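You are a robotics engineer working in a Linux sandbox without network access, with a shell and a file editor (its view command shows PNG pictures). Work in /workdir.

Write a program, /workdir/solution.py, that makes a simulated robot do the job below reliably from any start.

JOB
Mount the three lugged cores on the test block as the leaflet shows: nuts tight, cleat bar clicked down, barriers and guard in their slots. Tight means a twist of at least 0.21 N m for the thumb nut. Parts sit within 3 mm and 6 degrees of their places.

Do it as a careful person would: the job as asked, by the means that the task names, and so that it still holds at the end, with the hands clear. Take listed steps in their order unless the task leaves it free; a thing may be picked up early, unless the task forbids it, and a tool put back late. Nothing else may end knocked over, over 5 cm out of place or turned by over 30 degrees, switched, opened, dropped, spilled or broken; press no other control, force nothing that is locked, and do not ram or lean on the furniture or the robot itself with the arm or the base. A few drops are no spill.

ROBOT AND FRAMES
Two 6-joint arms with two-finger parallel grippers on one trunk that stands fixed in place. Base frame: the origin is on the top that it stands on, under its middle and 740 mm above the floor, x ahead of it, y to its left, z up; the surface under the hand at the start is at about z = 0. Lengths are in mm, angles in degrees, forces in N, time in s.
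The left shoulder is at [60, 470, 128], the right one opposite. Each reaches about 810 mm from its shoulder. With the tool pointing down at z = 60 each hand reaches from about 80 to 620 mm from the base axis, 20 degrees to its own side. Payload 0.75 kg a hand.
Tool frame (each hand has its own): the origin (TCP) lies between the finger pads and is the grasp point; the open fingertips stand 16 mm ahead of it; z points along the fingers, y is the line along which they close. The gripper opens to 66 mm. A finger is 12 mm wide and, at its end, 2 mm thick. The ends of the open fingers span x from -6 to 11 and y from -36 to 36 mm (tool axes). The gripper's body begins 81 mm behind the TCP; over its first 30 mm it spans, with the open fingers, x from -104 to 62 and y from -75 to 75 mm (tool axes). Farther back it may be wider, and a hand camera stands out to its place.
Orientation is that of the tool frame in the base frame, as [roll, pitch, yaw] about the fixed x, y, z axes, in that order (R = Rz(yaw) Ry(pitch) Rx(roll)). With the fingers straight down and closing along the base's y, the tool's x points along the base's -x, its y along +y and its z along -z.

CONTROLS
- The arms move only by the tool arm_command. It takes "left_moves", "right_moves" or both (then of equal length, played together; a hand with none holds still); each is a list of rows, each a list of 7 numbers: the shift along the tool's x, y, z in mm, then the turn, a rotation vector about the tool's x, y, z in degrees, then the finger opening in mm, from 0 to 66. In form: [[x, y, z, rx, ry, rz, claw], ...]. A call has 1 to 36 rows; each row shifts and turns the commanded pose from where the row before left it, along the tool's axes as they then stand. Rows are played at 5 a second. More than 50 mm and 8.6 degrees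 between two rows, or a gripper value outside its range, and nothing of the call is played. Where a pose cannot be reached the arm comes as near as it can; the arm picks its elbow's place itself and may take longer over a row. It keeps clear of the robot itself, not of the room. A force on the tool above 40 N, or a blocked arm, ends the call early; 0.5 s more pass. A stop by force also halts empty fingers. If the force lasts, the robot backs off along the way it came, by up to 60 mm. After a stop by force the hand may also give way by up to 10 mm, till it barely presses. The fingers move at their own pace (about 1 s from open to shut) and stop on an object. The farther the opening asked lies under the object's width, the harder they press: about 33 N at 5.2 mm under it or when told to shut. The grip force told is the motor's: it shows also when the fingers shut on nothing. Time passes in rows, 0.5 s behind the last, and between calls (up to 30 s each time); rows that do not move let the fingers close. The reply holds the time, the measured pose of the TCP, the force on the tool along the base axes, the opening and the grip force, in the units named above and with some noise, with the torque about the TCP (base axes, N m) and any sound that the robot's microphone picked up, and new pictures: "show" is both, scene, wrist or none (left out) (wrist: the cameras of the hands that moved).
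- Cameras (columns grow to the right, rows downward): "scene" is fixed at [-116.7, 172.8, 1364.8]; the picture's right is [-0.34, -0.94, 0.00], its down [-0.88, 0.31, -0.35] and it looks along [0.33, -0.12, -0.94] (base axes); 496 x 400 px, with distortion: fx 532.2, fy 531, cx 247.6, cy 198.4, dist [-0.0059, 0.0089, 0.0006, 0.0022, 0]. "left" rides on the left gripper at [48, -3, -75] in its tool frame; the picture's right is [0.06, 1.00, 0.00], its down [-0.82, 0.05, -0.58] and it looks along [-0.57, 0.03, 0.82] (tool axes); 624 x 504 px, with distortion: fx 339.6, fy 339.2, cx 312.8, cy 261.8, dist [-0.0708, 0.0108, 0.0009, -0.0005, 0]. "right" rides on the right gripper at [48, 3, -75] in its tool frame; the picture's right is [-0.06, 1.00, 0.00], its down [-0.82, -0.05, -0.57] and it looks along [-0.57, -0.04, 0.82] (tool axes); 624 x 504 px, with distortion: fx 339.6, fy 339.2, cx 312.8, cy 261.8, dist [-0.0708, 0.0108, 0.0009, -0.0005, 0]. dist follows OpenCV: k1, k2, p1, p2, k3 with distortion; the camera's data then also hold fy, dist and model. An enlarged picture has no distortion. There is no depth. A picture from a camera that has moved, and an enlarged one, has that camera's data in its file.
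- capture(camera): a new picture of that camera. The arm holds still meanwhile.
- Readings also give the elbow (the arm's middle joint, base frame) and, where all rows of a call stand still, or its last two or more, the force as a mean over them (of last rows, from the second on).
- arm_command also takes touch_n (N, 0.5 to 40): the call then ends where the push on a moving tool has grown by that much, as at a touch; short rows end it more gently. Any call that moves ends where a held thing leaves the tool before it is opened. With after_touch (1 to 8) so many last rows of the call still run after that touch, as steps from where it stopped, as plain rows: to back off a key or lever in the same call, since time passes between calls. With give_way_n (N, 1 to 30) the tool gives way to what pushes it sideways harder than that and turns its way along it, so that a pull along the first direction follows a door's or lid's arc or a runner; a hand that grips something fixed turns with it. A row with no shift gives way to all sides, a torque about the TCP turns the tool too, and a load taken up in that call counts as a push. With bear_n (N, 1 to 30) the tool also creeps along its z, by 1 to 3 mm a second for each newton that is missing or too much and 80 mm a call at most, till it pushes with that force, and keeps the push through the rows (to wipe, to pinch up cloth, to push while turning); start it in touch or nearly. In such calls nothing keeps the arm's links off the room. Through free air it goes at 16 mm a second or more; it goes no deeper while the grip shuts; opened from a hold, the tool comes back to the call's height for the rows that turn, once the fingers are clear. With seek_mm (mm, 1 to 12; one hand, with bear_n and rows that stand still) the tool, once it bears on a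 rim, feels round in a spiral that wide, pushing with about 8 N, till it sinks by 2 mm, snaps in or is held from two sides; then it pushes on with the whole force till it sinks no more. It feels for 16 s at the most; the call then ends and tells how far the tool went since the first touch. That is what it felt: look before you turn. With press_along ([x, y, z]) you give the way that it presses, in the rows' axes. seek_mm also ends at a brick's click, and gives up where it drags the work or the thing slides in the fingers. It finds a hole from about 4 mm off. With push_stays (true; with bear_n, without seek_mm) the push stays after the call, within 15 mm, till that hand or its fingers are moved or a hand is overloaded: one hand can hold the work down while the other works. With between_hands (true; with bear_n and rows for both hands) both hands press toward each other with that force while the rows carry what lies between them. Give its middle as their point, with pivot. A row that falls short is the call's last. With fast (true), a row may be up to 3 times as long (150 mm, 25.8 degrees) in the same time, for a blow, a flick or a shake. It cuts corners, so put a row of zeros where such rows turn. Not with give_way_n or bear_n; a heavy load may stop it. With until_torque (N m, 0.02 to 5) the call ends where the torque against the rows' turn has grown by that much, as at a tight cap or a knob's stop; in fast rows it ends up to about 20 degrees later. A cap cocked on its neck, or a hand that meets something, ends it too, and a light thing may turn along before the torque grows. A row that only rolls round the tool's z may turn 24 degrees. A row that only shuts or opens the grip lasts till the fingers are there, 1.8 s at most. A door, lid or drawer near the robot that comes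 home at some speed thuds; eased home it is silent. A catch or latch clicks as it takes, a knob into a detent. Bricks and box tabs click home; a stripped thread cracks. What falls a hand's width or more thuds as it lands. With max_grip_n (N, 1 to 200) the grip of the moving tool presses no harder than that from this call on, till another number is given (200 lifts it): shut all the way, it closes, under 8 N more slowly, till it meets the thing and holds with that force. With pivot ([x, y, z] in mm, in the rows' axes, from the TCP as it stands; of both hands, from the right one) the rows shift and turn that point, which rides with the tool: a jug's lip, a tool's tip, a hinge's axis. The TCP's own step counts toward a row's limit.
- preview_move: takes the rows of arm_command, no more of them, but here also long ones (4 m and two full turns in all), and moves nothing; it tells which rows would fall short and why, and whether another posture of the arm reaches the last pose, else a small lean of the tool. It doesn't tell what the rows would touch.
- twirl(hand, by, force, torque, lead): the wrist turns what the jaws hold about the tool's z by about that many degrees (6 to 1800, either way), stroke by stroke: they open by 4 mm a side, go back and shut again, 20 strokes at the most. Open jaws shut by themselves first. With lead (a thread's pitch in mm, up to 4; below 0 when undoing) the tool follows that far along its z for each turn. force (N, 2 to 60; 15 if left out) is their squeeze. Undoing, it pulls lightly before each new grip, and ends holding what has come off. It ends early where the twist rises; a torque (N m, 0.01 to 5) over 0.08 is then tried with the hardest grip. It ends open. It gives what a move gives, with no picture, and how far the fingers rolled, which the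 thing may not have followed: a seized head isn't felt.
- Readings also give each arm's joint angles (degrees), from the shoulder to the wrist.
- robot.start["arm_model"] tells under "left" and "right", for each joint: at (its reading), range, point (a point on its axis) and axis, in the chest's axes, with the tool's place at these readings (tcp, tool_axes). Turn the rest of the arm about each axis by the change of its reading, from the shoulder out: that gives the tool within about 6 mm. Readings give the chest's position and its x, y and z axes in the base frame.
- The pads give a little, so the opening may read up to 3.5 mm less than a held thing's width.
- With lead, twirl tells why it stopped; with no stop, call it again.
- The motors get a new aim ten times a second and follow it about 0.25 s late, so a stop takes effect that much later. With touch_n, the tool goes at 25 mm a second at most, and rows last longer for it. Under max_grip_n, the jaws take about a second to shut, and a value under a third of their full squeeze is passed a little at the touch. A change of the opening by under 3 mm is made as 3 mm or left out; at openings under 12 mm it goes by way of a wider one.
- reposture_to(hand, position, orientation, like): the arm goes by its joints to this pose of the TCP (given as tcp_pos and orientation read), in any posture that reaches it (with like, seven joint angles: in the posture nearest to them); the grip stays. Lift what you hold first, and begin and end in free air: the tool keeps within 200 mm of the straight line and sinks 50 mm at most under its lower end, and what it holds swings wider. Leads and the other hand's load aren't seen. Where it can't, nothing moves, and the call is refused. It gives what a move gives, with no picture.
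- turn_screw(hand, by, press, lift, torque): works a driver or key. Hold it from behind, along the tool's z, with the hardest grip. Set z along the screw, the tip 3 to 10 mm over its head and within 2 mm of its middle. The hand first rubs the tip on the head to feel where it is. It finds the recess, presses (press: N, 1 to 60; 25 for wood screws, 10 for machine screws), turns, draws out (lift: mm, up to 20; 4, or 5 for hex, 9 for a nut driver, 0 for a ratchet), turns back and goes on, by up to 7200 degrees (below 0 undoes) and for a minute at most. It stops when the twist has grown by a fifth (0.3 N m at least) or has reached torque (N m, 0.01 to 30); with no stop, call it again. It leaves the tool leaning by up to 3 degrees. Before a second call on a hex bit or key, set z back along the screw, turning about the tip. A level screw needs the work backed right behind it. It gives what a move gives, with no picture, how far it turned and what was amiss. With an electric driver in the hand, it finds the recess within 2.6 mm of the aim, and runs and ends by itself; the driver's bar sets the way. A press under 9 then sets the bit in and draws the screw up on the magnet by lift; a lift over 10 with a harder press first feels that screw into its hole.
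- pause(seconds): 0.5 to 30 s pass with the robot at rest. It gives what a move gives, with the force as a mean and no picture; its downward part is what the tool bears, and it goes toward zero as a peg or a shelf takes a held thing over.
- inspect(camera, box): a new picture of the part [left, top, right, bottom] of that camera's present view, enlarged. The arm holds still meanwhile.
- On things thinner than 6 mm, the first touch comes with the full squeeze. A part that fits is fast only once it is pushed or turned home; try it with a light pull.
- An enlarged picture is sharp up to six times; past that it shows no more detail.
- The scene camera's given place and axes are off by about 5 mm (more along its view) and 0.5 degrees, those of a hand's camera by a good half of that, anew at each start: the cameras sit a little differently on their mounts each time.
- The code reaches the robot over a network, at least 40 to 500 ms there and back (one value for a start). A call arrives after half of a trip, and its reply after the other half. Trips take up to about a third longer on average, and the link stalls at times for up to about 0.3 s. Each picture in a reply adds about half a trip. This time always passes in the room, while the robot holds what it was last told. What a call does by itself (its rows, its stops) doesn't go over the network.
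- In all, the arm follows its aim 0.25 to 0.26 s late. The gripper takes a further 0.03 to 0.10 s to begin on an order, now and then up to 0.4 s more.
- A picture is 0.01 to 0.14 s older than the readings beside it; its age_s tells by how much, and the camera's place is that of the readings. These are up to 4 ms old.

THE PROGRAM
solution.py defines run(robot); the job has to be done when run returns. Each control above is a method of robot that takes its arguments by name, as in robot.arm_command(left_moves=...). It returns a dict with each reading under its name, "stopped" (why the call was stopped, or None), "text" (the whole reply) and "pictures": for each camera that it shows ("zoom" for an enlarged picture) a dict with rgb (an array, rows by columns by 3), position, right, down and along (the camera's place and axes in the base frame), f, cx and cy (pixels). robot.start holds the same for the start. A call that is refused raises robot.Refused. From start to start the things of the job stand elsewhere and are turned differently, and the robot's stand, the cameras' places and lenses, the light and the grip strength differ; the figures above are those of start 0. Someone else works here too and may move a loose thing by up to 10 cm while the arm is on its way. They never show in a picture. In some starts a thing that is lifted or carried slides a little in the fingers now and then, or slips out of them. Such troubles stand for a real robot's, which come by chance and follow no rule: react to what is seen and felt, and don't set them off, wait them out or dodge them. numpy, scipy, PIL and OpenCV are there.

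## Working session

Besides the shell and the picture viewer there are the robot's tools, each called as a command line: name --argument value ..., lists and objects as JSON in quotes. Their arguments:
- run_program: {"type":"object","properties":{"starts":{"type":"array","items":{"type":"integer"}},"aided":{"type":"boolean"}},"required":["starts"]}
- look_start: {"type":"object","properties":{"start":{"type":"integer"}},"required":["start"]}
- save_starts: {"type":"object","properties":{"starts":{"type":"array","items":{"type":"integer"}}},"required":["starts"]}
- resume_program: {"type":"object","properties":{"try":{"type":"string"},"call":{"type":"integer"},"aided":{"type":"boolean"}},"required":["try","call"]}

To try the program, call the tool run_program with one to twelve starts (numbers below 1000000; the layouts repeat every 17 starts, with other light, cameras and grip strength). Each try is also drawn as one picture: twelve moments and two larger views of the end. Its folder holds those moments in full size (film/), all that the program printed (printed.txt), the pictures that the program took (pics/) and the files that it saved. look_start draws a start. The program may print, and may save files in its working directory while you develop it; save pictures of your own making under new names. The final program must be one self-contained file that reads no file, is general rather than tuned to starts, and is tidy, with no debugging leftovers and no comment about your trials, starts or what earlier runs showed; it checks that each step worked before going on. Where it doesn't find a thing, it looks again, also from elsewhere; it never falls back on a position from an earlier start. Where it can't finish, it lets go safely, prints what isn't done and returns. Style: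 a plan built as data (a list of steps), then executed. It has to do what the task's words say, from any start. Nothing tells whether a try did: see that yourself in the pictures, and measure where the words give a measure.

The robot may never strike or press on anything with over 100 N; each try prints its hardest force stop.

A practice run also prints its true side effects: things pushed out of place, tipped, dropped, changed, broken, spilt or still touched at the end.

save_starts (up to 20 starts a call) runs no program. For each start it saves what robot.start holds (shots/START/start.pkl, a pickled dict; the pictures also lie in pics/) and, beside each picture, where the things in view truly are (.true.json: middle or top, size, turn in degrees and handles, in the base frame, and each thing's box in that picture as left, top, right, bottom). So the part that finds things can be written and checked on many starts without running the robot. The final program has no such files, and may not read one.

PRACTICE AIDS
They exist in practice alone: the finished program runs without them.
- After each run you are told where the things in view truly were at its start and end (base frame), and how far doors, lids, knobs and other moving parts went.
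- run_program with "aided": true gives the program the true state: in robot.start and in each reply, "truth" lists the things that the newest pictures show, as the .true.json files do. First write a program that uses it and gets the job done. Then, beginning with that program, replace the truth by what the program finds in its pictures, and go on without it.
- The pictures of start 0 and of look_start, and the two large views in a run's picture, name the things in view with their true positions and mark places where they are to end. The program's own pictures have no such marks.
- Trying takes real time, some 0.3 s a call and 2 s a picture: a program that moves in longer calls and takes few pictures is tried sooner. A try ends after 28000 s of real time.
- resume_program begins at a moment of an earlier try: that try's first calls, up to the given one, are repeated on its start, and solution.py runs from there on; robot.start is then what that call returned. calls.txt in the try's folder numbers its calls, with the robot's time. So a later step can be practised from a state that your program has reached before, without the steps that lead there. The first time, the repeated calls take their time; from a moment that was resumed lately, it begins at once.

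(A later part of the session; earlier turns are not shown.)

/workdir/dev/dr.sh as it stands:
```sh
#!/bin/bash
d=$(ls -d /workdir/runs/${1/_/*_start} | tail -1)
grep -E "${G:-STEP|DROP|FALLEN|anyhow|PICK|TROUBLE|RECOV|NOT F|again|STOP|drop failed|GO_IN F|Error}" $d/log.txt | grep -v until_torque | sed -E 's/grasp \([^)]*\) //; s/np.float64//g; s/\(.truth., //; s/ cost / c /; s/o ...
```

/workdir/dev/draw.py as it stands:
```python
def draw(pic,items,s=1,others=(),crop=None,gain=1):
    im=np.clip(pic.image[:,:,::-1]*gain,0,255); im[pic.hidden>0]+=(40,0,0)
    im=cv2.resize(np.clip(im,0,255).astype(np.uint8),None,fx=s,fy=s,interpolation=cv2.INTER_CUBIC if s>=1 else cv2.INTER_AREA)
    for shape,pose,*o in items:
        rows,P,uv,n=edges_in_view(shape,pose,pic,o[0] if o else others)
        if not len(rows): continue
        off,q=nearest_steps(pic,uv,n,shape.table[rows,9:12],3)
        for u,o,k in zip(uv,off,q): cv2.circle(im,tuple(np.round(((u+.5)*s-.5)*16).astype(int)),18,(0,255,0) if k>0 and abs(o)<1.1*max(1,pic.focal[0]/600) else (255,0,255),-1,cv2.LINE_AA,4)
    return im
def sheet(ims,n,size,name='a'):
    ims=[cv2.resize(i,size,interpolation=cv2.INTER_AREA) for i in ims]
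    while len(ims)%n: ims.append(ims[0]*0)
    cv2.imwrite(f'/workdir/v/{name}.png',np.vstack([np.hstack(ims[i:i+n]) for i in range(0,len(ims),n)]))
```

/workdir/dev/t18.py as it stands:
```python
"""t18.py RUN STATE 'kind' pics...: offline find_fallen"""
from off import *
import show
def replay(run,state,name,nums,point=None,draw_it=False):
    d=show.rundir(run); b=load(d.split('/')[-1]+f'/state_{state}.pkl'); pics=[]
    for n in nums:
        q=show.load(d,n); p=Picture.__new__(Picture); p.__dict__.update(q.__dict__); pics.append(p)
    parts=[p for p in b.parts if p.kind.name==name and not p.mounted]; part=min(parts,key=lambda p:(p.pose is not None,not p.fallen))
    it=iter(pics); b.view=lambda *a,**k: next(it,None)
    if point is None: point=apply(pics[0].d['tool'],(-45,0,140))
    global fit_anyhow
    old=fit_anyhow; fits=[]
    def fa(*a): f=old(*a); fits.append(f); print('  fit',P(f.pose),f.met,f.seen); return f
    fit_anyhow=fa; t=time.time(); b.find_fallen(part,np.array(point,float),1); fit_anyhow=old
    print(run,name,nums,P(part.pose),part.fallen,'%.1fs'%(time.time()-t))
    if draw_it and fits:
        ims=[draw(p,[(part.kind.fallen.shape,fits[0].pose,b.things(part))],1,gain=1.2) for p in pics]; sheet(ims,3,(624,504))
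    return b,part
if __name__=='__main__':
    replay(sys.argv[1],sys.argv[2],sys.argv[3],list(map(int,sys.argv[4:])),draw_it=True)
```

```bash
cd /workdir && cat src/j_handling.py src/k_job.py
```

```text
# ------------------------------------------------------------------------------------- handling

JUST_GRIPPED = sureness((0.8, 0.5, 0.6), (1.2, 2, 1.2))
SLID = sureness((10, 0.6, 10), (2, 25, 2))
FROM_ASIDE = sureness((2.5, 0.2, 2), (0.15, 6, 0.15))
NUDGES = (0, 0, 1.8, -1.8, 3.5, -3.5)
SLIDES = [shift(x, 0, z + 10) @ turn(1, pitch) @ shift(z=-10)
          for x, z, pitch in grid((-9, -4, 0, 4, 9), (0, 5), (-30, -18, -8, 0, 8, 18, 30))]


def misplacement(kind, pose, place):
    """By how many mm the part's middle, and by how many degrees the part, is off a place."""
    pose = kind.nearest_turn(pose, place)
    return np.linalg.norm(apply(pose, kind.middle) - apply(place, kind.middle)), gap(pose, place)[1]


def not_below(pose, place):
    """A part can't sink into what it stands on, whatever was measured."""
    return shift(z=max(place[2, 3] - pose[2, 3], 0)) @ pose


class Carry:
    """Takes a part along one leg of its route.

    The hand's own camera follows how the part sits in the fingers. Where that isn't enough, the
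    other hand's camera measures the part against the block, and the difference is kept as a bias.
    """

    def __init__(self, bench, part, leg):
        self.bench, self.part, self.kind = bench, part, part.kind
        self.leg, self.hand, self.grasp = leg, leg.hand, leg.grasp
        self.place = self.on_block = None
        self.bias, self.usual_share = np.eye(4), 1.0
        self.edge_on = self.kind is BARRIER and self.grasp.width < 6

    def run(self):
        try:
            self.pick_up()
            self.set_down(self.leg.drop.place)
        except Trouble:
            self.part.failed_holds.append((self.hand, self.grasp))
            self.put_back()
            raise
        finally:
            if self.part.pose is None and not self.hand.held:
                self.part.fallen, self.part.last_seen = True, self.hand.tool[:3, 3] * (1, 1, 0)
            self.let_go()

    @property
    def hold(self):
        return self.hand.held[1] @ self.bias

    @property
    def pose(self):
        return self.hand.tool @ self.hold

    @property
    def height(self):
        return self.hand.tool[2, 3] - self.tool_at(0)[2, 3]

    # Picking up

    def pick_up(self):
        hand, place, opening = self.hand, self.leg.pick.place, self.leg.pick.opening
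        hand.opening = OPEN
        self.bench.travel(hand, shift(z=LIFT) @ place @ self.grasp.pose)
        place = self.sight_part(place, (12, 8, 5, 3, 2))
        clear = self.height_with_room(place @ self.grasp.pose, opening)
        hand.glide(shift(z=clear + 8) @ place @ self.grasp.pose)
        place = self.sight_part(place, (6, 4, 3, 2))
        tool, hand.opening = place @ self.grasp.pose, opening
        hand.glide(shift(z=clear) @ tool, 5)
        hand.settle(shift(z=clear) @ tool, within=0.7, degrees=1.5)
        to_the_table = self.part.fallen and height_over_table(tool, opening) < 2
        if not hand.lower_to(tool[2, 3] - 1.5 * to_the_table):
            raise Trouble(f"the fingers met something on the way to the {self.kind.name}")
        hand.grip(0)
        if not -4.5 < hand.width - self.grasp.width < 2.5 or hand.width < 1.2:
            self.part.doubtful = True
            raise Trouble(f"the fingers didn't close on the {self.kind.name}")
        off = between(hand.tool, tool) * ((1, 0, 1, 0, 1, 0) if self.edge_on else (1, 0, 1, 1, 1, 1))
        hand.held, self.part.pose = (self.part, to_pose(off) @ inverse(self.grasp.pose)), None
        if not (hand.rise(self.kind.entry + 4, 4) and hand.rise(LIFT - self.kind.entry - 4)):
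            raise Trouble(f"the {self.kind.name} didn't come up")
        self.sight_hold(hand.look(), fresh=True)

    def height_with_room(self, tool, opening):
        """How far above a grasp the fingers have room to be lined up."""
        obstacles, boxes = self.bench.obstacles(), gripper_boxes(round(opening))
        heights = np.arange(self.kind.clear, LIFT - 8, 5)
        return next((z for z in heights if clearance(solids([(shift(z=z) @ tool, boxes)]), obstacles) > 7), heights[-1])

    def sight_part(self, place, reaches):
        """Where the part lies, as seen from just above; if it has moved, the route is given up."""
        part, kind = self.part, self.kind
        prior = seen_from(ON_TABLE, inverse(place) @ shift(*apply(place, kind.middle)))
        fit = fit_shape(kind.edges_at(place), [self.hand.look()], place, prior, reaches, self.bench.things(part))
        least_share = (0.65 if part.fallen or self.edge_on else 0.8) * kind.least_share
        if fit.share < least_share or max(misplacement(kind, fit.pose, place)) > 9:
            part.doubtful = True
            raise Trouble(f"the {kind.name} is no longer where it was")
        part.pose = grounded(kind, fit.pose) if part.fallen else fit.pose
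        seen = kind.nearest_turn(part.pose, place)
        return seen if tilt_of(seen) > 3 else level(*seen[:3, 3], yaw_of(seen))

    # Looking at what is held

    def fit_held(self, picture, guess, sure, reaches, usual_share=1.0):
        """Fits the part that is held; where it is met worse than usual, as if it had slid in the fingers."""
        hold, others = self.hold, self.bench.things(self.part)

        def fit_from(slide, sure, reaches):
            return fit_shape(self.kind.edges_at(guess), [picture], guess, seen_from(sure, inverse(hold)), reaches,
                             others, guess @ inverse(hold) @ slide @ hold)

        fit = fit_from(np.eye(4), sure, reaches)
        if fit.share < min(max(self.kind.least_share, 0.7), usual_share - 0.15):
            slid = max((fit_from(slide, SLID, (10, 6, 3, 2)) for slide in SLIDES), key=lambda fit: fit.merit)
            return slid if slid.share > np.clip(0.72, fit.share + 0.15, fit.share + 0.35) else fit
        return fit

    def sight_hold(self, picture, fresh=False):
        """Checks how the part sits in the fingers; once known, that changes only on clear evidence."""
        hand = self.hand
        if self.edge_on:
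            return
        guess = hand.tool @ hand.held[1]
        fit = self.fit_held(picture, guess, JUST_GRIPPED, (12, 8, 5, 3, 2) if fresh else (4, 3, 2), self.usual_share)
        if fresh:
            self.usual_share = fit.share
        if fit.share < 0.4 and not self.part.fallen:
            raise Trouble(f"the {self.kind.name} isn't in the fingers as it should be")
        if fit.share >= 0.4 and (fresh or fit.pixels_from(guess) > 0.8):
            hand.held = self.part, inverse(hand.tool) @ fit.pose

    def sight_both(self):
        """Measures the hold, and the place as this hand's camera sees it; a fallen part is just put on the table."""
        if self.part.fallen and self.on_block is None:
            return
        picture = self.hand.look()
        self.sight_hold(picture)
        if self.on_block is not None:
            self.place = self.bench.block_in(picture, (self.kind.shape, self.pose)) @ self.on_block

    def sight_from_aside(self):
        picture = self.bench.view_beside(self.hand, apply(self.pose, self.kind.middle))
        if picture is None:
            return
        guess = self.pose
        if self.on_block is not None:
            block = self.bench.block_in(picture, (self.kind.shape, guess))
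            guess = block @ self.on_block @ inverse(self.place) @ guess
        fit = self.fit_held(picture, guess, FROM_ASIDE, (14, 10, 6, 4, 3, 2))
        if self.kind.accepts(fit):
            self.bias = self.bias @ inverse(guess) @ fit.pose

    # Putting down

    def tool_at(self, height):
        """The tool's pose that has the part so high above its place."""
        return shift(z=height) @ self.place @ inverse(self.hold)

    def aim_at(self, place):
        on_block = inverse(self.bench.block) @ place
        self.place, self.on_block = place, on_block if np.all(abs(on_block[:2, 3]) < (130, 95)) else None

    def set_down(self, place):
        """Lowers the part into a place; where it misses a slot, it is tried a little to either side."""
        hand = self.hand
        self.aim_at(place)
        entry = self.kind.entry if self.kind.shape.heights(place)[0] > 9 or self.on_block is not None else 0
        slotted = entry > 0 and self.kind in (GUARD, BARRIER)
        self.bench.travel(hand, self.tool_at(LIFT))
        self.sight_both()
        for nudge in NUDGES:
            if slotted and nudge:
                self.aim_at(place @ shift(x=nudge))
            hand.glide(self.tool_at(entry + 16), 5)
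            self.sight_both()
            if slotted and (self.edge_on or self.kind is GUARD):
                self.sight_from_aside()
            if self.go_in(entry):
                return
            hand.back_off(entry + 22 - self.height)
        raise Trouble(f"the {self.kind.name} doesn't go into its place")

    def go_in(self, entry):
        """Lines the part up just above where it meets the block, and lowers it; tells if it is home."""
        hand = self.hand
        hand.glide(self.tool_at(entry + 7), 5)
        self.sight_both()
        if entry:
            hand.settle(self.tool_at(entry + 4.5), apply(self.hold, self.kind.lead), degrees=self.kind.yaw_play)
        if entry > 5:
            hand.sink(self.height - entry + 5)
            if self.height > entry - 2.5:
                hand.sink(3)
            if self.height > entry - 2:
                return False
        hand.lower_to(self.tool_at(-0.5)[2, 3], push=16)
        latches = self.kind is BAR and entry > 0
        if latches and (self.height > entry / 2 or not self.click_down()):
            return False
        self.sight_both()
        short = np.clip(self.height, -2, 3 if entry > 12 else 1.5)
        mm, degrees = misplacement(self.kind, shift(z=-short) @ self.pose, self.place)
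        return latches or (mm < 2.5 and degrees < 4) or (not entry and mm < 10)

    def click_down(self):
        """Presses ever harder, until the catches are heard to take, and eases off."""
        clicked = any("snap" in self.hand.press(newtons)["text"] for newtons in (18, 22, 26, 30, 30))
        return "snap" in self.hand.press(1)["text"] or clicked

    def put_back(self):
        """Brings a part that is still held to where it came from, or else down onto what is under it."""
        try:
            if self.hand.held:
                self.set_down(self.leg.pick.place)
        except Trouble:
            if self.hand.held:
                self.part.doubtful = True
                self.hand.rise(-self.pose[2, 3], 3, touch_n=12)

    def let_go(self):
        """Where one finger lies under the part, they open only a little and draw out, or it would roll off."""
        hand = self.hand
        if hand.held:
            self.part.pose, hand.held = not_below(self.pose, self.place), None
        if hand.opening == 0 and abs(hand.tool[2, 1]) > 0.3:
            hand.grip(min(hand.width + 5, OPEN))
            hand.slide(-12 * hand.tool[:3, 2])
        elif hand.opening == 0:
            hand.grip(min(self.leg.pick.opening, self.leg.drop.opening))
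        hand.back_off()


# ------------------------------------------------------------------------------------------ job

@dataclass(eq=False)
class Step:
    """One of the leaflet's steps: a kind of part and its place on the block.

    above: how far above that place it is let go. covers: earlier steps whose parts it shuts in.
    """
    name: str
    kind: Kind
    place: np.ndarray
    above: float = 0.0
    covers: tuple = ()


CORE_STEPS = {paint: Step(f"{paint} core on its stud", CORES[paint], shift(x, STUD_Y - LUG_HOLE, SEAT_Z))
              for paint, x in PHASES.items()}
NUT_STEPS = [Step(f"thumb nut tight on the {paint} core", NUT, shift(x, STUD_Y, SEAT_Z + LUG_THICKNESS),
                  above=THREAD_LENGTH, covers=(CORE_STEPS[paint],)) for paint, x in PHASES.items()]
BARRIER_STEPS = (Step("barrier between red and yellow", BARRIER, shift(-INNER_SLOT, STUD_Y, SLOT_FLOOR)),
                 Step("barrier between yellow and blue", BARRIER, shift(INNER_SLOT, STUD_Y, SLOT_FLOOR)))
PLAN = [*CORE_STEPS.values(),
        *NUT_STEPS,
        Step("cleat bar clicked down", BAR, shift(0, SADDLE_Y, SADDLE_TOP)),
        *BARRIER_STEPS,
        Step("guard in its slots", GUARD, shift(0, STUD_Y, SLOT_FLOOR), covers=BARRIER_STEPS)]
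ATTEMPTS = 10


def bring(bench, part, place, keep_clear=()):
    """Carries a part to a place, if need be by way of others; returns the hand that did so last."""
    for count in range(9):
        if part.fallen:
            leg = righting_leg(bench, part, keep_clear, as_it_fell=count == 0)
        else:
            leg = next_leg(bench, part, place, keep_clear)
        Carry(bench, part, leg).run()
        if leg.last:
            return leg.hand
        if part.fallen:
            bench.look_again(part)
            if part.pose is None:
                raise Trouble(f"the {part.kind.name} isn't where it was put down")
            if place is None or is_near(part, place):
                return None
    raise Trouble(f"the {part.kind.name} doesn't get to its place")


def make_room(bench, part):
    """Puts aside what stands over the block, or in the way of the fingers at the part."""
    for other in bench.movable():
        if other is not part and bench.is_over_block(other):
            bring(bench, other, None)
    other = in_the_way_of(bench, part)
    if other:
        bring(bench, other, None, [(part.pose, part.kind.shape.bulk + [[-75], [75]])])


def is_near(part, place, above=0.0):
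    """Whether a part needs no carrying; the bar does, as only its click tells that it is home."""
    height = np.clip((inverse(place) @ part.pose)[2, 3], 0, above)
    mm, degrees = misplacement(part.kind, part.pose, place @ shift(z=height))
    return part.kind is not BAR and mm < 2.5 and degrees < 5


def check(bench, hand, part, on_block):
    """Measures how a part sits on the block, with the hand that has just left it if there is one."""
    if hand:
        hand.grip(OPEN)
    picture = hand.look() if hand else bench.view(apply(part.pose, part.kind.middle))
    if picture is None:
        raise Trouble(f"neither hand can get a view of the {part.kind.name}", patience=2)
    block = bench.block_in(picture)
    fit = fit_shape(part.kind.shape, [picture], block @ inverse(bench.block) @ part.pose, sureness(1.2, 2),
                    (8, 5, 3, 2), bench.things(part))
    part.pose = not_below(bench.block @ inverse(block) @ fit.pose, bench.block @ on_block)
    mm, degrees = misplacement(part.kind, part.pose, bench.block @ on_block)
    if fit.share < 0.45 or mm > 2.6 or degrees > 5:
        part.doubtful, part.mounted = True, ""
        raise Trouble(f"the {part.kind.name} doesn't sit in its place")


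def mount(bench, step):
    """Takes a step from wherever things stand to its end, and checks the result."""
    bench.take_stock(step.kind)
    place = bench.block @ step.place
    parts = [part for part in bench.parts if part.kind is step.kind and part.pose is not None and not part.mounted]
    if not parts:
        raise Trouble(f"the {step.kind.name} wasn't found", patience=2)
    part, hand = min(parts, key=lambda part: gap(part.pose, place)[0]), None
    if not is_near(part, place, step.above):
        make_room(bench, part)
        if step.covers and bench.is_over_block(part):
            bring(bench, part, None)
        for earlier in step.covers:
            check(bench, None, mounted_by(bench, earlier), earlier.place)
        hand = bring(bench, part, place @ shift(z=step.above))
        if step.above:
            check(bench, hand, part, step.place @ shift(z=step.above))
    if step.kind is NUT:
        tightening = Tightening(bench, part, place)
        tightening.run()
        hand = tightening.hand
    check(bench, hand, part, step.place)
    part.mounted, part.fallen = step.name, False


def mounted_by(bench, step):
    return next((part for part in bench.parts if part.mounted == step.name), None)


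def steps_left(bench):
    return [step for step in PLAN if mounted_by(bench, step) is None]


def carry_out(bench):
    """Works at the first step that isn't done, until all are or one of them has had too much trouble."""
    troubles = {step: [] for step in PLAN}
    while left := steps_left(bench):
        try:
            if bench.block is None:
                bench.prepare()
            mount(bench, left[0])
        except Trouble as trouble:
            so_far = troubles[left[0]]
            so_far.append(str(trouble))
            if len(so_far) == ATTEMPTS or so_far.count(str(trouble)) == trouble.patience:
                raise


def run(robot):
    bench = Bench(robot)
    try:
        carry_out(bench)
    except (Trouble, robot.Refused) as trouble:
        print(f"Stopped: {trouble}. Not done: {'; '.join(step.name for step in steps_left(bench))}.")
    for hand in bench.hands:
        with contextlib.suppress(Trouble):
            bench.park(hand)
```

```bash
cd /workdir && cat dev/t21.py; cat dev/off.py; cat dev/harness.py; G="STEP|spot|TROUBLE|STOP|view|find" W=170 N=30 dev/dr.sh 058_232 0 80
```

```text
from t18 import *
run='058_227'; d=show.rundir(run); b=load(d.split('/')[-1]+'/state_7.pkl')
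part=min([p for p in b.parts if p.kind is BARRIER],key=lambda p:gap(p.pose,level(393,-321,11,0))[0]); part.pose=None
sh=BARRIER.fallen.shape; prior=seen_from(sureness(10,20),shift(*sh.outer_box[0].mean(0)))
slot=min(b.block_slots(),key=lambda s:gap(s,level(370,-62,11,90))[0]); print(P(slot))
for nums in ((1147,1150,1153),(1171,1174,1177),(1184,1187,1190)):
    pics=[]
    for n in nums:
        q=show.load(d,n); p=Picture.__new__(Picture); p.__dict__.update(q.__dict__); pics.append(p)
    for a in (0,6,-6):
      for pr,nm in ((prior,'loose'),(sureness((0.7,1.5,0.7),(1,6,1)),'slot')):
        f=fit_shape(sh,pics,slot@turn(1,a),pr,(12,8,5,3,2),b.things(part)); print(nums,a,nm,P(f.pose),f.met,f.seen,'merit %.0f'%f.merit)
ims=[draw(p,[(sh,f.pose,b.things(part))],2,gain=1.2)[80:600,320:920] for p in pics]; sheet(ims,3,(600,520))
"""offline bench from a state file"""
exec(open('/workdir/dev/core.py').read())
def P(T): return 'None' if T is None else '(%.0f %.0f %.0f | %.0f t%.0f)'%(*T[:3,3],yaw_of(T),tilt_of(T))
def TW(t): return '('+' '.join('%.1f'%x for x in t)+')'
def load(path):
    st=pickle.load(open(glob.glob('/workdir/runs/'+path)[0],'rb')); b=Bench.__new__(Bench); b.__dict__.update(st['bench']); b.robot=None; b.hands=[]
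    b.parts=[Part(k) for k in KINDS for _ in range(k.count)]
    for p,d in zip(b.parts,st['parts']): p.__dict__.update(d); p.failed_holds=[]
    for d,held in zip(st['hands'],st['held']):
        h=Hand.__new__(Hand); h.__dict__.update(d); h.robot=None; h.held=held and (b.parts[held[0]],held[1]); b.hands.append(h)
    return b
def why(hand,grasp,place,obstacles,lift=None):
    lift=LIFT if lift is None else lift
    tool=place@grasp.pose
    ps=[arm_joints(hand.shoulder,shift(z=h)@tool) for h in (0,lift)]
    if any(j is None for j in ps): return 'far'
    for k,j in enumerate(ps):
        if hand.leeway(j)<0:
            r=(j-hand.offsets)*(hand.sign,1,1,1,1,1); lw=np.minimum(r-JOINT_RANGE[0],JOINT_RANGE[1]-r)
            return 'joint%d@%d'%(lw.argmin(),k)
    if height_over_table(tool,grasp.width)<1: return 'table'
    op=min(grasp.width+8,OPEN); arms=[hand.bodies(j,op) for j in ps]
    if min(clearance(solids(a[2:]),obstacles) for a in arms)<=0: return 'obst'
    if min(clearance(solids(a[4:]),solids(a[:2]))-22 for a in arms)<=0: return 'self'
    if height_over_table(tool,op)<=.5: return 'table2'
    return 'ok'
"""dev harness: logs, overlays, checkpoints"""
import glob,pickle,json,time,sys,os,traceback
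for _f in sorted(glob.glob('/workdir/src/*.py')): exec(compile(open(_f).read(),_f,'exec'))
np.set_printoptions(precision=2,suppress=True,linewidth=170)
exec(open('/workdir/dev/draw.py').read())
LOG=open('log.txt','w',buffering=1); os.makedirs('p',exist_ok=True)
class Rec:
    def __init__(s,robot): s._r=robot; s.start=robot.start; s.Refused=robot.Refused; s.n=0; s.t=0; s.truth=robot.start.get('truth'); s.npic=0
    def __getattr__(s,k):
        if k.startswith('__'): raise AttributeError(k)
        def f(**kw):
            r=getattr(s._r,k)(**kw); s.n+=1; s.t=r.get('time_s',s.t); s.truth=r.get('truth') or s.truth
            if k!='capture': CALLS.append((s.n,k,kw,{a:b for a,b in r.items() if a not in('pictures','truth')}))
            if k!='capture':
                side='left' if 'left_moves' in kw or kw.get('hand')=='left' else 'right'
                odd=[l for l in r['text'].split('\n') if not any(l.startswith(a) for a in ('time_s','left_','right_','chest')) and 'joints allow' not in l and 'stops so far' not in l]
                opt={a:b for a,b in kw.items() if not a.endswith('_moves') and a!='show'}
                if VERBOSE or odd and odd!=[''] or r.get('stopped'): log(f'  {k}',side,r.get(side+'_tcp_pos') if r.get('stopped') else '',opt or '',len(kw.get(side+'_moves',[])),'STOP '+str(r['stopped']) if r.get('stopped') else '',' | '.join(odd)[:400],'F',r.get(side+'_ft_force'),'T',r.get(side+'_torque'),'w',r.get(side+'_grip_width'))
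            return r
        return f
VERBOSE=False; CALLS=[]
REC=None
def log(*a): print(f'[{REC.n} {REC.t:.0f}]',*a,file=LOG)
def P(T): 
    return 'None' if T is None else '(%.1f %.1f %.1f | %.1f t%.1f)'%(*T[:3,3],yaw_of(T),tilt_of(T))
def TW(t): return '('+' '.join('%.1f'%x for x in t)+')'
def name_of(shape):
    for k in KINDS:
        if k.shape is shape: return k.name
        if k.fallen and k.fallen.shape is shape: return k.name+'*'
    return 'block' if shape is BLOCK else 'fingers'
FITS=[]; LASTFIT=[None]
_fit_shape=fit_shape
def fit_shape(shape,pictures,guess,prior,reaches=(8,5,3,2),others=(),start=None):
    f=_fit_shape(shape,pictures,guess,prior,reaches,others,start)
    pic=pictures[-1]; LASTFIT[0]=f
    if not hasattr(pic,'n'): pic.n=REC.n
    if len(pictures)==1 or 0: FITS.append((pic.n,name_of(shape),guess,f.pose,f.seen,f.met,[(name_of(s) if s is not LEAFLET else None,p) for s,p in others]))
    return f
_picture=Hand.picture
def picture(self,data):
    p=_picture(self,data); p.n=REC.n; os.makedirs('p',exist_ok=True)
    pickle.dump(dict(jpg=cv2.imencode('.png',np.asarray(data['rgb'],np.uint8))[1],data={k:v for k,v in data.items() if k!='rgb'},pose=p.pose,hidden=cv2.imencode('.png',p.hidden)[1],table=p.table,tool=self.tool,side=self.side,width=self.width,truth=REC.truth),open(f'p/{p.n}.pkl','wb'))
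    return p
Hand.picture=picture
def wrap_log(cls,name,after=None,before=None):
    old=getattr(cls,name)
    def f(*a,**k):
        if before: before(*a,**k)
        try: r=old(*a,**k)
        except Trouble as e:
            if not getattr(e,'logged',0): log('TROUBLE in',name,':',e); e.logged=1
            raise
        if after: after(r,*a,**k)
        return r
    setattr(cls,name,f)
def start(robot):
    global REC
    REC=Rec(robot); return REC
def finish(): pickle.dump(FITS,open('fits.pkl','wb'))
wrap_log(Calibration,'add',lambda r,c,h,p,f,of_block=True: log('cal',h.side,f.met,f.seen,TW(between(c.block,f.pose)) if of_block else TW(to_twist(f.pose))))
wrap_log(Bench,'calibrate',lambda r,b,g: log('calibrated',r,P(b.block),'from',P(g),*[TW(h.offsets) for h in b.hands]))
wrap_log(Bench,'spot',lambda r,b,part,p,g,radius=30: log('spot',part.kind.name,P(g),'->',P(r),[(f[5],f[4]) for f in FITS if f[0]==p.n and f[1]==part.kind.name]))
def _sv(p,b):
    p.n=REC.n; pickle.dump((p.image.astype(np.uint8),{k:v for k,v in p.__dict__.items() if k!='image'},b.block,b.leaflet,REC.truth),open(f'p/s{p.n}.pkl','wb'))
wrap_log(Bench,'overview',_sv)
wrap_log(Bench,'move')
wrap_log(Carry,'pick_up',before=lambda c: log('PICK',c.kind.name,c.hand.side,'grasp',TW(to_twist(c.grasp.pose)),'cost %.1f %.1f'%(c.leg.pick.cost,c.leg.drop.cost),'open',c.leg.pick.opening,c.leg.drop.opening,P(c.leg.pick.place),'->',P(c.leg.drop.place),'' if c.leg.last else 'RELAY'))
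wrap_log(Carry,'sight_part',lambda r,c,place,reaches: log(' part',TW(between(place,FITS[-1][3])),FITS[-1][5],FITS[-1][4]))
def _hl(r,c,p,**k):
    if c.edge_on: return
    fs=[f for f in FITS[-80:] if f[0]==p.n and f[1].strip('*')==c.kind.name]; b=max(fs,key=lambda f:f[5]**2/max(f[4],1)); log(' hold',TW(to_twist(c.hand.held[1]@c.grasp.pose)),fs[0][5],fs[0][4],*(('slid',b[5],b[4]) if len(fs)>1 else ()),'w',c.hand.width)
wrap_log(Carry,'sight_hold',_hl)
wrap_log(Carry,'sight_both',lambda r,c: None if c.part.fallen and c.on_block is None else log('   block',TW(between(c.bench.block,FITS[-1][3])) if c.on_block is not None else '',FITS[-1][5],FITS[-1][4],'part off',TW(between(c.place,c.pose))))
def _as(r,c):
    fs=[f for f in FITS[-80:] if f[0]==FITS[-1][0]]; ps=[f for f in fs if f[1]!='block']; b=max(ps,key=lambda f:f[5]**2/max(f[4],1))
    log(' ASIDE bias',TW(to_twist(c.bias)),ps[0][5],ps[0][4],*(('slid',b[5],b[4]) if len(ps)>1 else ()),fs[0][1],TW(between(c.bench.block,fs[0][3])),fs[0][5],fs[0][4],'pic',FITS[-1][0])
wrap_log(Carry,'sight_from_aside',_as)
wrap_log(Carry,'go_in',lambda r,c,e: log(' GO_IN',r,TW(between(c.place,c.pose)),'F',c.hand.reply[c.hand.side+'_ft_force']))
N0=[0]
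wrap_log(Hand,'settle',before=lambda *a,**k: N0.__setitem__(0,REC.n),after=lambda r,h,pose,point=NONE,**k: log(' settled',REC.n-N0[0],'el %.0f'%h.joints[2],TW(apply(h.tool,point)-apply(pose,point)),TW(between(pose,h.tool)[3:])))
wrap_log(Hand,'lower_to',lambda r,h,z,**k: log(' lowered %.1f'%(h.tool[2,3]-z),r,'F',h.reply[h.side+'_ft_force']))
def save_state(b,name):
    hs=b.hands; rb=b.robot
    st=dict(hands=[{k:v for k,v in h.__dict__.items() if k not in('robot','held','reply')} for h in hs],held=[h.held and (b.parts.index(h.held[0]),h.held[1]) for h in hs],bench={k:v for k,v in b.__dict__.items() if k not in('robot','hands','parts','calm_scene')},calm=b.calm_scene and dict(image=b.calm_scene.image.astype(np.uint8),table=b.calm_scene.table),parts=[{k:v for k,v in p.__dict__.items() if k not in('kind','failed_holds')} for p in b.parts],n=REC.n)
    pickle.dump(st,open(f'state_{name}.pkl','wb')); log('STATE',name)
def load_state(robot,path):
    st=pickle.load(open(glob.glob('/workdir/runs/'+path)[0],'rb')); b=Bench.__new__(Bench); b.__dict__.update(st['bench']); b.robot=robot; b.hands=[]; b.calm_scene=None
    if st.get('calm'): b.calm_scene=Picture.__new__(Picture); b.calm_scene.__dict__.update(st['calm'])
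    b.parts=[Part(k) for k in KINDS for _ in range(k.count)]
    for p,d in zip(b.parts,st['parts']): p.__dict__.update(d); p.failed_holds=[]
    for d,held in zip(st['hands'],st['held']):
        h=Hand.__new__(Hand); h.__dict__.update(d); h.robot=robot; h.held=held and (b.parts[held[0]],held[1]); b.hands.append(h)
    REC.n=st['n']; return b
MOVES=[]
_follow=Hand.follow
def follow(self,path,*a,**o):
    q0,s0=self.joints,self.drag; r=_follow(self,path,*a,**o)
    if len(path): MOVES.append((REC.n,self.side,q0,s0,np.array(path),self.joints,self.drag,r,sys._getframe(1).f_code.co_name,sys._getframe(2).f_code.co_name,self.reply[self.side+'_ft_force']))
    return r
Hand.follow=follow
def finish(): pickle.dump(FITS,open('fits.pkl','wb')); pickle.dump(MOVES,open('moves.pkl','wb')); pickle.dump(({a:b for a,b in REC.start.items() if a not in('pictures','truth')},CALLS),open('calls.pkl','wb'))
def wrap_fn(name,after=None,before=None):
    old=globals()[name]
    def f(*a,**k):
        if before: before(*a,**k)
        try: r=old(*a,**k)
        except Trouble as e:
            if not getattr(e,'logged',0): log('TROUBLE in',name,':',e); e.logged=1
            raise
        if after: after(r,*a,**k)
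        return r
    globals()[name]=f
SEEN=set(); ON_STEP=[]
def _step(b,step):
    if step not in SEEN:
        SEEN.add(step); save_state(b,str(PLAN.index(step)))
        for f in ON_STEP: f(b,step)
    log('STEP',step.name)
wrap_fn('mount',before=_step)
wrap_fn('check',lambda r,b,h,part,ob: log(' CHECK',part.kind.name,TW(between(b.block@ob,part.kind.nearest_turn(part.pose,b.block@ob))),FITS[-1][5],FITS[-1][4]))
wrap_log(Tightening,'run',before=lambda t: log('TIGHTEN',t.hand.side,TW(to_twist(t.grasp.pose)),t.middle,t.sweep,'h %.1f'%t.height))
TWISTS=[]
wrap_log(Tightening,'swing',lambda r,t,a,b,o,**k: TWISTS.append('%.2f'%t.hand.twist) if o==0 else None)
wrap_log(Hand,'play',lambda r,h,rows,**k: TWISTS.append('%.2f/%.0f'%(h.twist,np.linalg.norm(r[h.side+'_ft_force']))) if TWISTS and '|' in TWISTS else None)
wrap_log(Tightening,'draw_tight',lambda r,t: (log(' tight',r,'h %.1f fr %.2f'%(t.height,np.median(t.frictions)),*TWISTS),TWISTS.clear()),before=lambda t: TWISTS.append('|'))
wrap_log(Hand,'press',lambda r,h,n,**k: log(' pressed',n,P(h.tool),h.reply[h.side+'_ft_force']))
def truth_near(kind,pose):
    ts=REC.truth or []; ts=ts.get('things',[]) if isinstance(ts,dict) else ts
    ts=[t for t in ts if kind.name.split()[-1] in t['name'] and 'centre' in t]
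    if not ts or pose is None: return 'truth',[(t['centre'],t.get('tilt')) for t in ts]
    t=min(ts,key=lambda t:np.linalg.norm(np.array(t['centre'])-apply(pose,kind.middle))); return 'truth',t['centre'],t.get('tilt'),TW(apply(pose,kind.middle))
def _fa(r,shape,pics,starts,alikes,others):
    for p in pics: FITS.append((p.n,name_of(shape),r.pose,r.pose,r.seen,r.met,[(name_of(s) if s is not LEAFLET else None,q) for s,q in others]))
    log(' anyhow',name_of(shape),[p.n for p in pics],len(starts),P(r.pose),r.met,r.seen)
wrap_fn('fit_anyhow',_fa)
wrap_log(Bench,'find_fallen',lambda r,b,part,point,tries=2: log('FALLEN',part.kind.name,TW(point),'->',P(part.pose),part.fallen,truth_near(part.kind,part.pose)))
_run=run
def run(robot,state=None):
    global PLAN
    robot=start(robot)
    try:
        if state:
            b=load_state(robot,state)
            for p in b.parts:
                if p.mounted is True: p.mounted=min((s for s in PLAN if s.kind is p.kind),key=lambda s:gap(b.block@s.place,p.pose)[0]).name
            carry_out(b)
        else: _run(robot)
    except Trouble as e: log('END',e)
    except Exception: log(traceback.format_exc()); raise
    finally: log('FINISHED'); finish()
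28 STEP red core on its stud
32 spot guard (484 321 0 | 95 t0.0) -> (480 322 1 | 95 t0.5) [(132, 132), (132, 132), (85, 136)]
35 spot holder (380 -144 0 | 95 t0.0) -> None [(64, 131), (41, 132), (18, 113)]
37 spot holder (592 -660 0 | -4 t0.0) -> None [(21, 132), (6, 126), (8, 124)]
39 spot holder (568 -661 0 | 1 t0.0) -> None [(20, 132), (9, 126), (8, 126)]
41 spot holder (632 -660 0 | 4 t0.0) -> None [(10, 125), (2, 120), (9, 123)]
43 spot holder (532 -654 0 | -2 t0.0) -> None [(19, 132), (9, 126), (9, 124)]
45 spot holder (625 -630 0 | 63 t0.0) -> None [(20, 126), (7, 119), (19, 126)]
48 spot barrier (377 137 12 | -89 t0.0) -> None [(4, 55)]
50 spot barrier (377 62 12 | -89 t0.0) -> None [(4, 55)]
52 spot barrier (376 212 12 | -89 t0.0) -> None [(6, 69)]
55 spot barrier (378 -12 12 | -89 t0.0) -> None [(5, 55)]
57 spot cleat bar (433 -353 0 | -1 t0.0) -> (431 -353 -0 | -1 t0.2) [(178, 178), (178, 178), (112, 169)]
59 spot red core (144 92 0 | 53 t0.0) -> (140 92 0 | 54 t0.4) [(103, 112), (103, 112), (65, 83), (47, 102), (10, 111)]
62 spot yellow core (310 288 0 | -76 t0.0) -> (307 287 -0 | -75 t0.4) [(116, 116), (116, 116), (72, 112), (10, 116), (40, 86)]
64 spot blue core (468 510 0 | -107 t0.0) -> (461 514 1 | -107 t0.4) [(112, 112), (112, 112), (65, 65), (54, 112), (44, 82)]
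67 spot thumb nut (170 -168 0 | -1 t0.0) -> (168 -168 0 | -1 t0.1) [(64, 66), (64, 66)]
69 spot thumb nut (314 -252 0 | -2 t0.0) -> (312 -252 0 | -2 t0.2) [(64, 66), (64, 66)]
71 spot thumb nut (500 -73 0 | -2 t0.0) -> (496 -71 -0 | -2 t0.3) [(72, 75), (72, 75)]
77 spot holder (377 -608 0 | 0 t0.0) -> None [(13, 132), (18, 126), (9, 132)]
79 spot holder (370 -628 0 | 6 t0.0) -> None [(28, 132), (5, 124), (10, 119)]
```

```bash
cd /workdir && grep -h -i "spot holder\|spot.*holder" runs/0[3-5]*/log.txt | head -100 | cut -c1-150; ls shots | head -50; ls runs | wc -l
```

```text
[37 118] spot holder (269.3 -216.0 0.0 | 86.0 t0.0) -> (275.6 -215.0 -0.4 | 91.9 t0.8) [(87, 132), (34, 117)]
[38 117] spot holder (344.0 -218.7 0.0 | 88.0 t0.0) -> (343.0 -218.9 -0.0 | 87.5 t0.8) [(92, 126), (52, 127)]
[34 109] spot holder (266.7 -96.0 0.0 | 104.0 t0.0) -> (268.0 -101.8 -0.5 | 102.5 t1.1) [(88, 127), (38, 126)]
[37 121] spot holder (280.0 -245.3 0.0 | 68.0 t0.0) -> (276.7 -239.9 0.5 | 69.4 t0.8) [(85, 132), (38, 126)]
[36 121] spot holder (382.7 -252.0 0.0 | 114.0 t0.0) -> (381.2 -256.5 0.8 | 114.2 t0.5) [(92, 126), (92, 126), (44, 117)]
[36 118] spot holder (276.0 -326.7 0.0 | 94.0 t0.0) -> (281.0 -330.7 0.3 | 95.2 t0.7) [(95, 127), (95, 127), (59, 117)]
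[37 112] spot holder (573.3 -673.3 0.0 | 0.0 t0.0) -> None [(18, 132), (10, 132), (0, 127)]
[39 114] spot holder (596.0 -670.7 0.0 | 0.0 t0.0) -> None [(18, 132), (10, 132), (2, 132)]
[41 118] spot holder (624.0 -684.0 0.0 | 0.0 t0.0) -> None [(6, 126), (1, 125), (6, 127)]
[43 121] spot holder (656.0 -684.0 0.0 | 90.0 t0.0) -> None [(8, 126), (7, 125), (1, 123)]
[45 124] spot holder (544.0 -684.0 0.0 | 88.0 t0.0) -> None [(1, 127), (0, 124), (19, 132)]
[47 126] spot holder (656.0 -656.0 0.0 | 53.0 t0.0) -> None [(9, 126), (14, 123), (6, 123)]
[90 233] spot holder (316.0 181.3 0.0 | 72.0 t0.0) -> None [(8, 96), (6, 72), (12, 66)]
[92 236] spot holder (428.0 174.7 0.0 | 99.0 t0.0) -> None [(8, 100), (22, 92), (6, 96)]
[94 238] spot holder (352.0 148.0 0.0 | 17.0 t0.0) -> None [(6, 68), (9, 58), (7, 86)]
[96 241] spot holder (384.0 206.7 0.0 | 40.0 t0.0) -> None [(11, 107), (7, 70), (9, 98)]
[98 244] spot holder (349.3 80.0 0.0 | 175.0 t0.0) -> None [(9, 86), (17, 79), (13, 63)]
[100 246] spot holder (388.0 78.7 0.0 | 4.0 t0.0) -> None [(14, 96), (9, 107), (41, 100)]
[114 278] spot holder (649.3 181.3 0.0 | 57.0 t0.0) -> None [(17, 126), (18, 125)]
[116 283] spot holder (244.0 188.0 0.0 | -1.0 t0.0) -> None [(3, 110), (8, 95), (12, 109)]
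[118 286] spot holder (308.0 180.0 0.0 | 124.0 t0.0) -> None [(6, 92), (9, 64), (8, 71)]
[120 289] spot holder (372.0 61.3 0.0 | 87.0 t0.0) -> None [(7, 68), (11, 50), (17, 80)]
[122 292] spot holder (330.7 112.0 0.0 | 30.0 t0.0) -> None [(9, 75), (12, 65), (9, 62)]
[137 329] spot holder (168.0 -653.3 0.0 | 84.0 t0.0) -> None [(17, 132), (3, 126), (2, 132)]
[139 331] spot holder (170.7 -628.0 0.0 | 84.0 t0.0) -> None [(10, 132), (6, 127), (4, 123)]
[141 334] spot holder (144.0 -672.0 0.0 | 2.0 t0.0) -> None [(4, 127), (0, 126), (1, 123)]
[143 336] spot holder (142.7 -648.0 0.0 | 3.0 t0.0) -> None [(7, 125), (1, 124), (1, 117)]
[145 338] spot holder (168.0 -684.0 0.0 | 90.0 t0.0) -> None [(8, 132), (0, 125), (2, 125)]
[147 342] spot holder (168.0 -596.0 0.0 | 49.0 t0.0) -> None [(18, 132), (15, 126), (8, 115)]
[161 374] spot holder (384.0 -148.0 0.0 | 94.0 t0.0) -> (381.4 -150.5 -0.4 | 95.0 t0.9) [(87, 132), (87, 132), (37, 118)]
[36 125] spot holder (64.0 284.0 0.0 | 83.0 t0.0) -> (64.0 286.0 0.9 | 86.9 t0.9) [(101, 132), (101, 132), (51, 123)]
[35 116] spot holder (312.0 -221.3 0.0 | 79.0 t0.0) -> (312.8 -225.3 -0.3 | 80.2 t1.0) [(89, 132), (89, 132), (26, 115)]
[37 110] spot holder (390.7 -340.0 0.0 | 87.0 t0.0) -> (394.6 -348.3 -1.3 | 87.2 t0.7) [(46, 126), (96, 127), (44, 116)]
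[38 112] spot holder (348.0 -113.3 0.0 | 101.0 t0.0) -> (357.2 -115.8 -0.6 | 103.5 t0.4) [(83, 127), (84, 127), (35, 122)]
[37 119] spot holder (357.3 -209.3 0.0 | 86.0 t0.0) -> (362.2 -209.4 -0.5 | 88.1 t0.8) [(100, 127), (100, 127), (58, 122)]
[36 120] spot holder (66.7 282.7 0.0 | 87.0 t0.0) -> (63.5 286.6 0.4 | 87.0 t0.1) [(111, 132), (111, 132), (51, 123)]
[38 117] spot holder (396.0 -344.0 0.0 | 87.0 t0.0) -> (394.7 -348.9 -1.0 | 87.3 t0.5) [(95, 127), (95, 127), (19, 132)]
[37 117] spot holder (280.0 -326.7 0.0 | 94.0 t0.0) -> (281.3 -331.1 0.9 | 95.1 t0.5) [(96, 127), (70, 127), (56, 132)]
[38 131] spot holder (293.3 -328.0 0.0 | 81.0 t0.0) -> (296.5 -336.8 -0.4 | 81.8 t1.0) [(45, 126), (99, 127), (39, 126)]
[36 111] spot holder (270.7 -217.3 0.0 | 86.0 t0.0) -> (276.1 -214.1 -0.2 | 92.0 t1.0) [(42, 132), (88, 132), (33, 116)]
[37 123] spot holder (280.0 -245.3 0.0 | 69.0 t0.0) -> (277.0 -240.2 0.5 | 69.5 t0.8) [(88, 132), (88, 132), (14, 118)]
[37 110] spot holder (680.0 -618.7 0.0 | 12.0 t0.0) -> None [(5, 126), (20, 132), (1, 118)]
[39 113] spot holder (652.0 -613.3 0.0 | 11.0 t0.0) -> None [(26, 126), (23, 132), (2, 123)]
[41 116] spot holder (618.7 -612.0 0.0 | -2.0 t0.0) -> None [(4, 132), (1, 132), (1, 129)]
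[43 120] spot holder (592.0 -612.0 0.0 | -2.0 t0.0) -> None [(5, 132), (19, 132), (10, 132)]
[45 122] spot holder (680.0 -644.0 0.0 | 124.0 t0.0) -> None [(12, 126), (0, 132), (16, 126)]
[47 124] spot holder (560.0 -612.0 0.0 | -4.0 t0.0) -> None [(7, 132), (7, 132), (0, 132)]
[79 211] spot holder (368.0 -68.0 0.0 | 66.0 t0.0) -> (371.3 -75.0 -0.6 | 68.3 t0.9) [(70, 132), (87, 132), (21, 121)]
[35 118] spot holder (352.0 -312.0 0.0 | 63.0 t0.0) -> (347.4 -309.8 0.8 | 65.8 t0.8) [(80, 131), (80, 131), (14, 127)]
[37 110] spot holder (680.0 -618.7 0.0 | 12.0 t0.0) -> None [(8, 126), (22, 132), (18, 116)]
[39 113] spot holder (652.0 -613.3 0.0 | 11.0 t0.0) -> None [(25, 126), (24, 132), (1, 129)]
[41 116] spot holder (618.7 -612.0 0.0 | -1.0 t0.0) -> None [(4, 132), (24, 132), (2, 125)]
[43 119] spot holder (586.7 -612.0 0.0 | -2.0 t0.0) -> None [(8, 132), (4, 132), (10, 132)]
[45 122] spot holder (680.0 -644.0 0.0 | 124.0 t0.0) -> None [(13, 126), (0, 132), (11, 126)]
[47 124] spot holder (560.0 -612.0 0.0 | -4.0 t0.0) -> None [(6, 132), (17, 132), (15, 132)]
[79 210] spot holder (372.0 -68.0 0.0 | 70.0 t0.0) -> (371.2 -74.9 -0.6 | 68.3 t0.9) [(69, 132), (87, 132), (22, 122)]
[36 118] spot holder (346.7 -308.0 0.0 | 63.0 t0.0) -> (346.8 -309.9 0.7 | 65.9 t0.8) [(83, 132), (83, 132), (38, 126)]
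[38 120] spot holder (276.0 -328.0 0.0 | 94.0 t0.0) -> (281.7 -331.0 0.6 | 95.2 t0.8) [(98, 127), (98, 127), (59, 117)]
[37 108] spot holder (684.0 -626.7 0.0 | 173.0 t0.0) -> None [(4, 132), (16, 132), (1, 120)]
[39 111] spot holder (648.0 -613.3 0.0 | 8.0 t0.0) -> None [(25, 126), (0, 132), (16, 132)]
[41 114] spot holder (622.7 -616.0 0.0 | 171.0 t0.0) -> None [(2, 132), (0, 132), (21, 132)]
[43 117] spot holder (573.3 -610.7 0.0 | -1.0 t0.0) -> None [(8, 132), (10, 132), (3, 132)]
[45 119] spot holder (541.3 -609.3 0.0 | -3.0 t0.0) -> None [(8, 132), (0, 131), (4, 132)]
[47 122] spot holder (681.3 -604.0 0.0 | 169.0 t0.0) -> None [(5, 132), (24, 132), (24, 132)]
[79 208] spot holder (368.0 -68.0 0.0 | 66.0 t0.0) -> (370.8 -75.4 -0.6 | 68.2 t1.0) [(72, 132), (88, 132), (18, 123)]
[36 118] spot holder (312.0 -221.3 0.0 | 78.0 t0.0) -> (313.6 -225.0 0.3 | 80.1 t1.1) [(86, 132), (86, 132), (23, 120)]
[38 113] spot holder (348.0 -113.3 0.0 | 101.0 t0.0) -> (357.5 -115.5 -0.5 | 103.4 t0.5) [(58, 127), (82, 127), (37, 122)]
[38 124] spot holder (296.0 -332.0 0.0 | 81.0 t0.0) -> (296.2 -336.6 -0.4 | 81.8 t0.8) [(96, 127), (96, 127), (52, 121)]
[37 111] spot holder (272.0 -101.3 0.0 | 101.0 t0.0) -> (268.0 -101.9 -0.8 | 102.6 t0.6) [(81, 126), (81, 126), (34, 122)]
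[38 121] spot holder (352.0 -117.3 0.0 | 102.0 t0.0) -> (357.5 -115.8 -0.6 | 103.4 t0.5) [(82, 127), (82, 127), (29, 122)]
[37 114] spot holder (378.7 -238.7 0.0 | 83.0 t0.0) -> (377.5 -240.7 -0.4 | 84.5 t0.5) [(104, 127), (104, 127), (56, 121)]
[35 112] spot holder (348.0 -310.7 0.0 | 66.0 t0.0) -> (346.4 -309.9 1.1 | 66.0 t0.8) [(89, 132), (89, 132), (33, 116)]
[36 111] spot holder (298.7 -336.0 0.0 | 125.0 t0.0) -> (281.9 -331.1 1.2 | 95.1 t0.6) [(19, 126), (96, 126), (15, 132)]
[38 121] spot holder (276.0 -328.0 0.0 | 94.0 t0.0) -> (281.6 -330.7 0.5 | 95.2 t0.8) [(99, 127), (99, 127), (57, 118)]
[36 115] spot holder (280.0 -326.7 0.0 | 94.0 t0.0) -> (281.0 -330.7 0.9 | 95.1 t0.5) [(97, 127), (98, 127), (58, 119)]
[36 112] spot holder (368.0 -381.3 0.0 | 39.0 t0.0) -> None [(2, 132)]
[38 115] spot holder (300.0 -332.0 0.0 | 83.0 t0.0) -> (281.0 -330.9 0.9 | 95.2 t0.6) [(29, 127), (94, 127), (42, 127)]
[37 120] spot holder (280.0 -324.0 0.0 | 95.0 t0.0) -> (281.4 -330.8 0.6 | 95.4 t0.8) [(54, 127), (96, 127), (55, 132)]
[35 117] spot holder (376.0 -36.0 0.0 | 92.0 t0.0) -> None [(26, 66), (26, 66), (22, 63)]
[37 120] spot holder (336.0 -40.0 0.0 | 95.0 t0.0) -> None [(4, 50), (5, 59), (18, 46)]
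[39 123] spot holder (244.0 -92.0 0.0 | 2.0 t0.0) -> None [(6, 94), (8, 103), (11, 107)]
[41 126] spot holder (329.3 -81.3 0.0 | 104.0 t0.0) -> None [(14, 91), (6, 78), (8, 70)]
[43 128] spot holder (368.0 -88.0 0.0 | 3.0 t0.0) -> None [(29, 87), (10, 61), (29, 87)]
[83 234] spot holder (381.3 -250.7 0.0 | 116.0 t0.0) -> (380.8 -256.8 0.8 | 114.3 t0.6) [(91, 126), (90, 126), (45, 119)]
[33 100] spot holder (276.0 -212.0 0.0 | 90.0 t0.0) -> (275.9 -214.4 -0.3 | 91.9 t1.1) [(89, 132), (68, 132), (21, 117)]
[37 131] spot holder (344.0 -217.3 0.0 | 86.0 t0.0) -> (342.9 -219.1 -0.5 | 87.4 t1.1) [(86, 132), (86, 132), (32, 120)]
[36 123] spot holder (64.0 286.7 0.0 | 87.0 t0.0) -> (63.8 286.4 0.4 | 87.0 t0.3) [(111, 132), (111, 132), (52, 121)]
[36 112] spot holder (313.3 -224.0 0.0 | 81.0 t0.0) -> (313.2 -224.7 -0.3 | 80.3 t1.0) [(88, 132), (60, 132), (26, 115)]
[37 106] spot holder (270.7 -102.7 0.0 | 101.0 t0.0) -> (268.2 -101.9 -0.6 | 102.6 t0.7) [(80, 124), (80, 124), (24, 114)]
[38 125] spot holder (392.0 -349.3 0.0 | 84.0 t0.0) -> (395.1 -348.8 -1.8 | 87.0 t0.4) [(96, 126), (95, 126), (57, 125)]
[37 111] spot holder (349.3 -117.3 0.0 | 102.0 t0.0) -> (357.5 -115.5 -0.2 | 103.4 t0.6) [(81, 127), (81, 127), (34, 120)]
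[35 112] spot holder (274.7 -236.0 0.0 | 68.0 t0.0) -> (276.1 -240.5 0.2 | 69.5 t0.9) [(88, 132), (88, 132), (34, 114)]
[36 111] spot holder (356.0 -205.3 0.0 | 87.0 t0.0) -> (362.3 -208.4 0.8 | 88.1 t1.1) [(91, 132), (91, 132), (10, 120)]
[36 128] spot holder (281.3 -337.3 0.0 | 92.0 t0.0) -> (281.0 -330.6 0.8 | 95.2 t0.4) [(73, 127), (90, 126), (55, 122)]
[37 138] spot holder (64.0 288.0 0.0 | 86.0 t0.0) -> (64.1 285.9 0.8 | 86.8 t0.8) [(91, 132), (90, 132), (51, 123)]
[35 98] spot holder (385.3 -150.7 0.0 | 92.0 t0.0) -> (381.3 -150.5 -0.5 | 95.1 t0.8) [(80, 129), (73, 131), (23, 111)]
[37 135] spot holder (226.7 -222.7 0.0 | 118.0 t0.0) -> (226.0 -228.5 0.2 | 119.1 t0.7) [(95, 128), (95, 128), (33, 106)]
[36 112] spot holder (380.0 -236.0 0.0 | 84.0 t0.0) -> (377.3 -240.9 -1.1 | 84.7 t0.3) [(94, 127), (93, 127), (37, 123)]
[36 120] spot holder (372.0 -77.3 0.0 | 68.0 t0.0) -> (370.9 -75.6 -0.6 | 68.2 t0.9) [(82, 132), (82, 132), (17, 122)]
[35 124] spot holder (346.7 -309.3 0.0 | 64.0 t0.0) -> (347.2 -310.1 0.9 | 65.9 t0.7) [(80, 126), (81, 126), (25, 114)]
0
1
10
11
12
13
14
15
16
2
3
4
5
6
7
8
9
143
```

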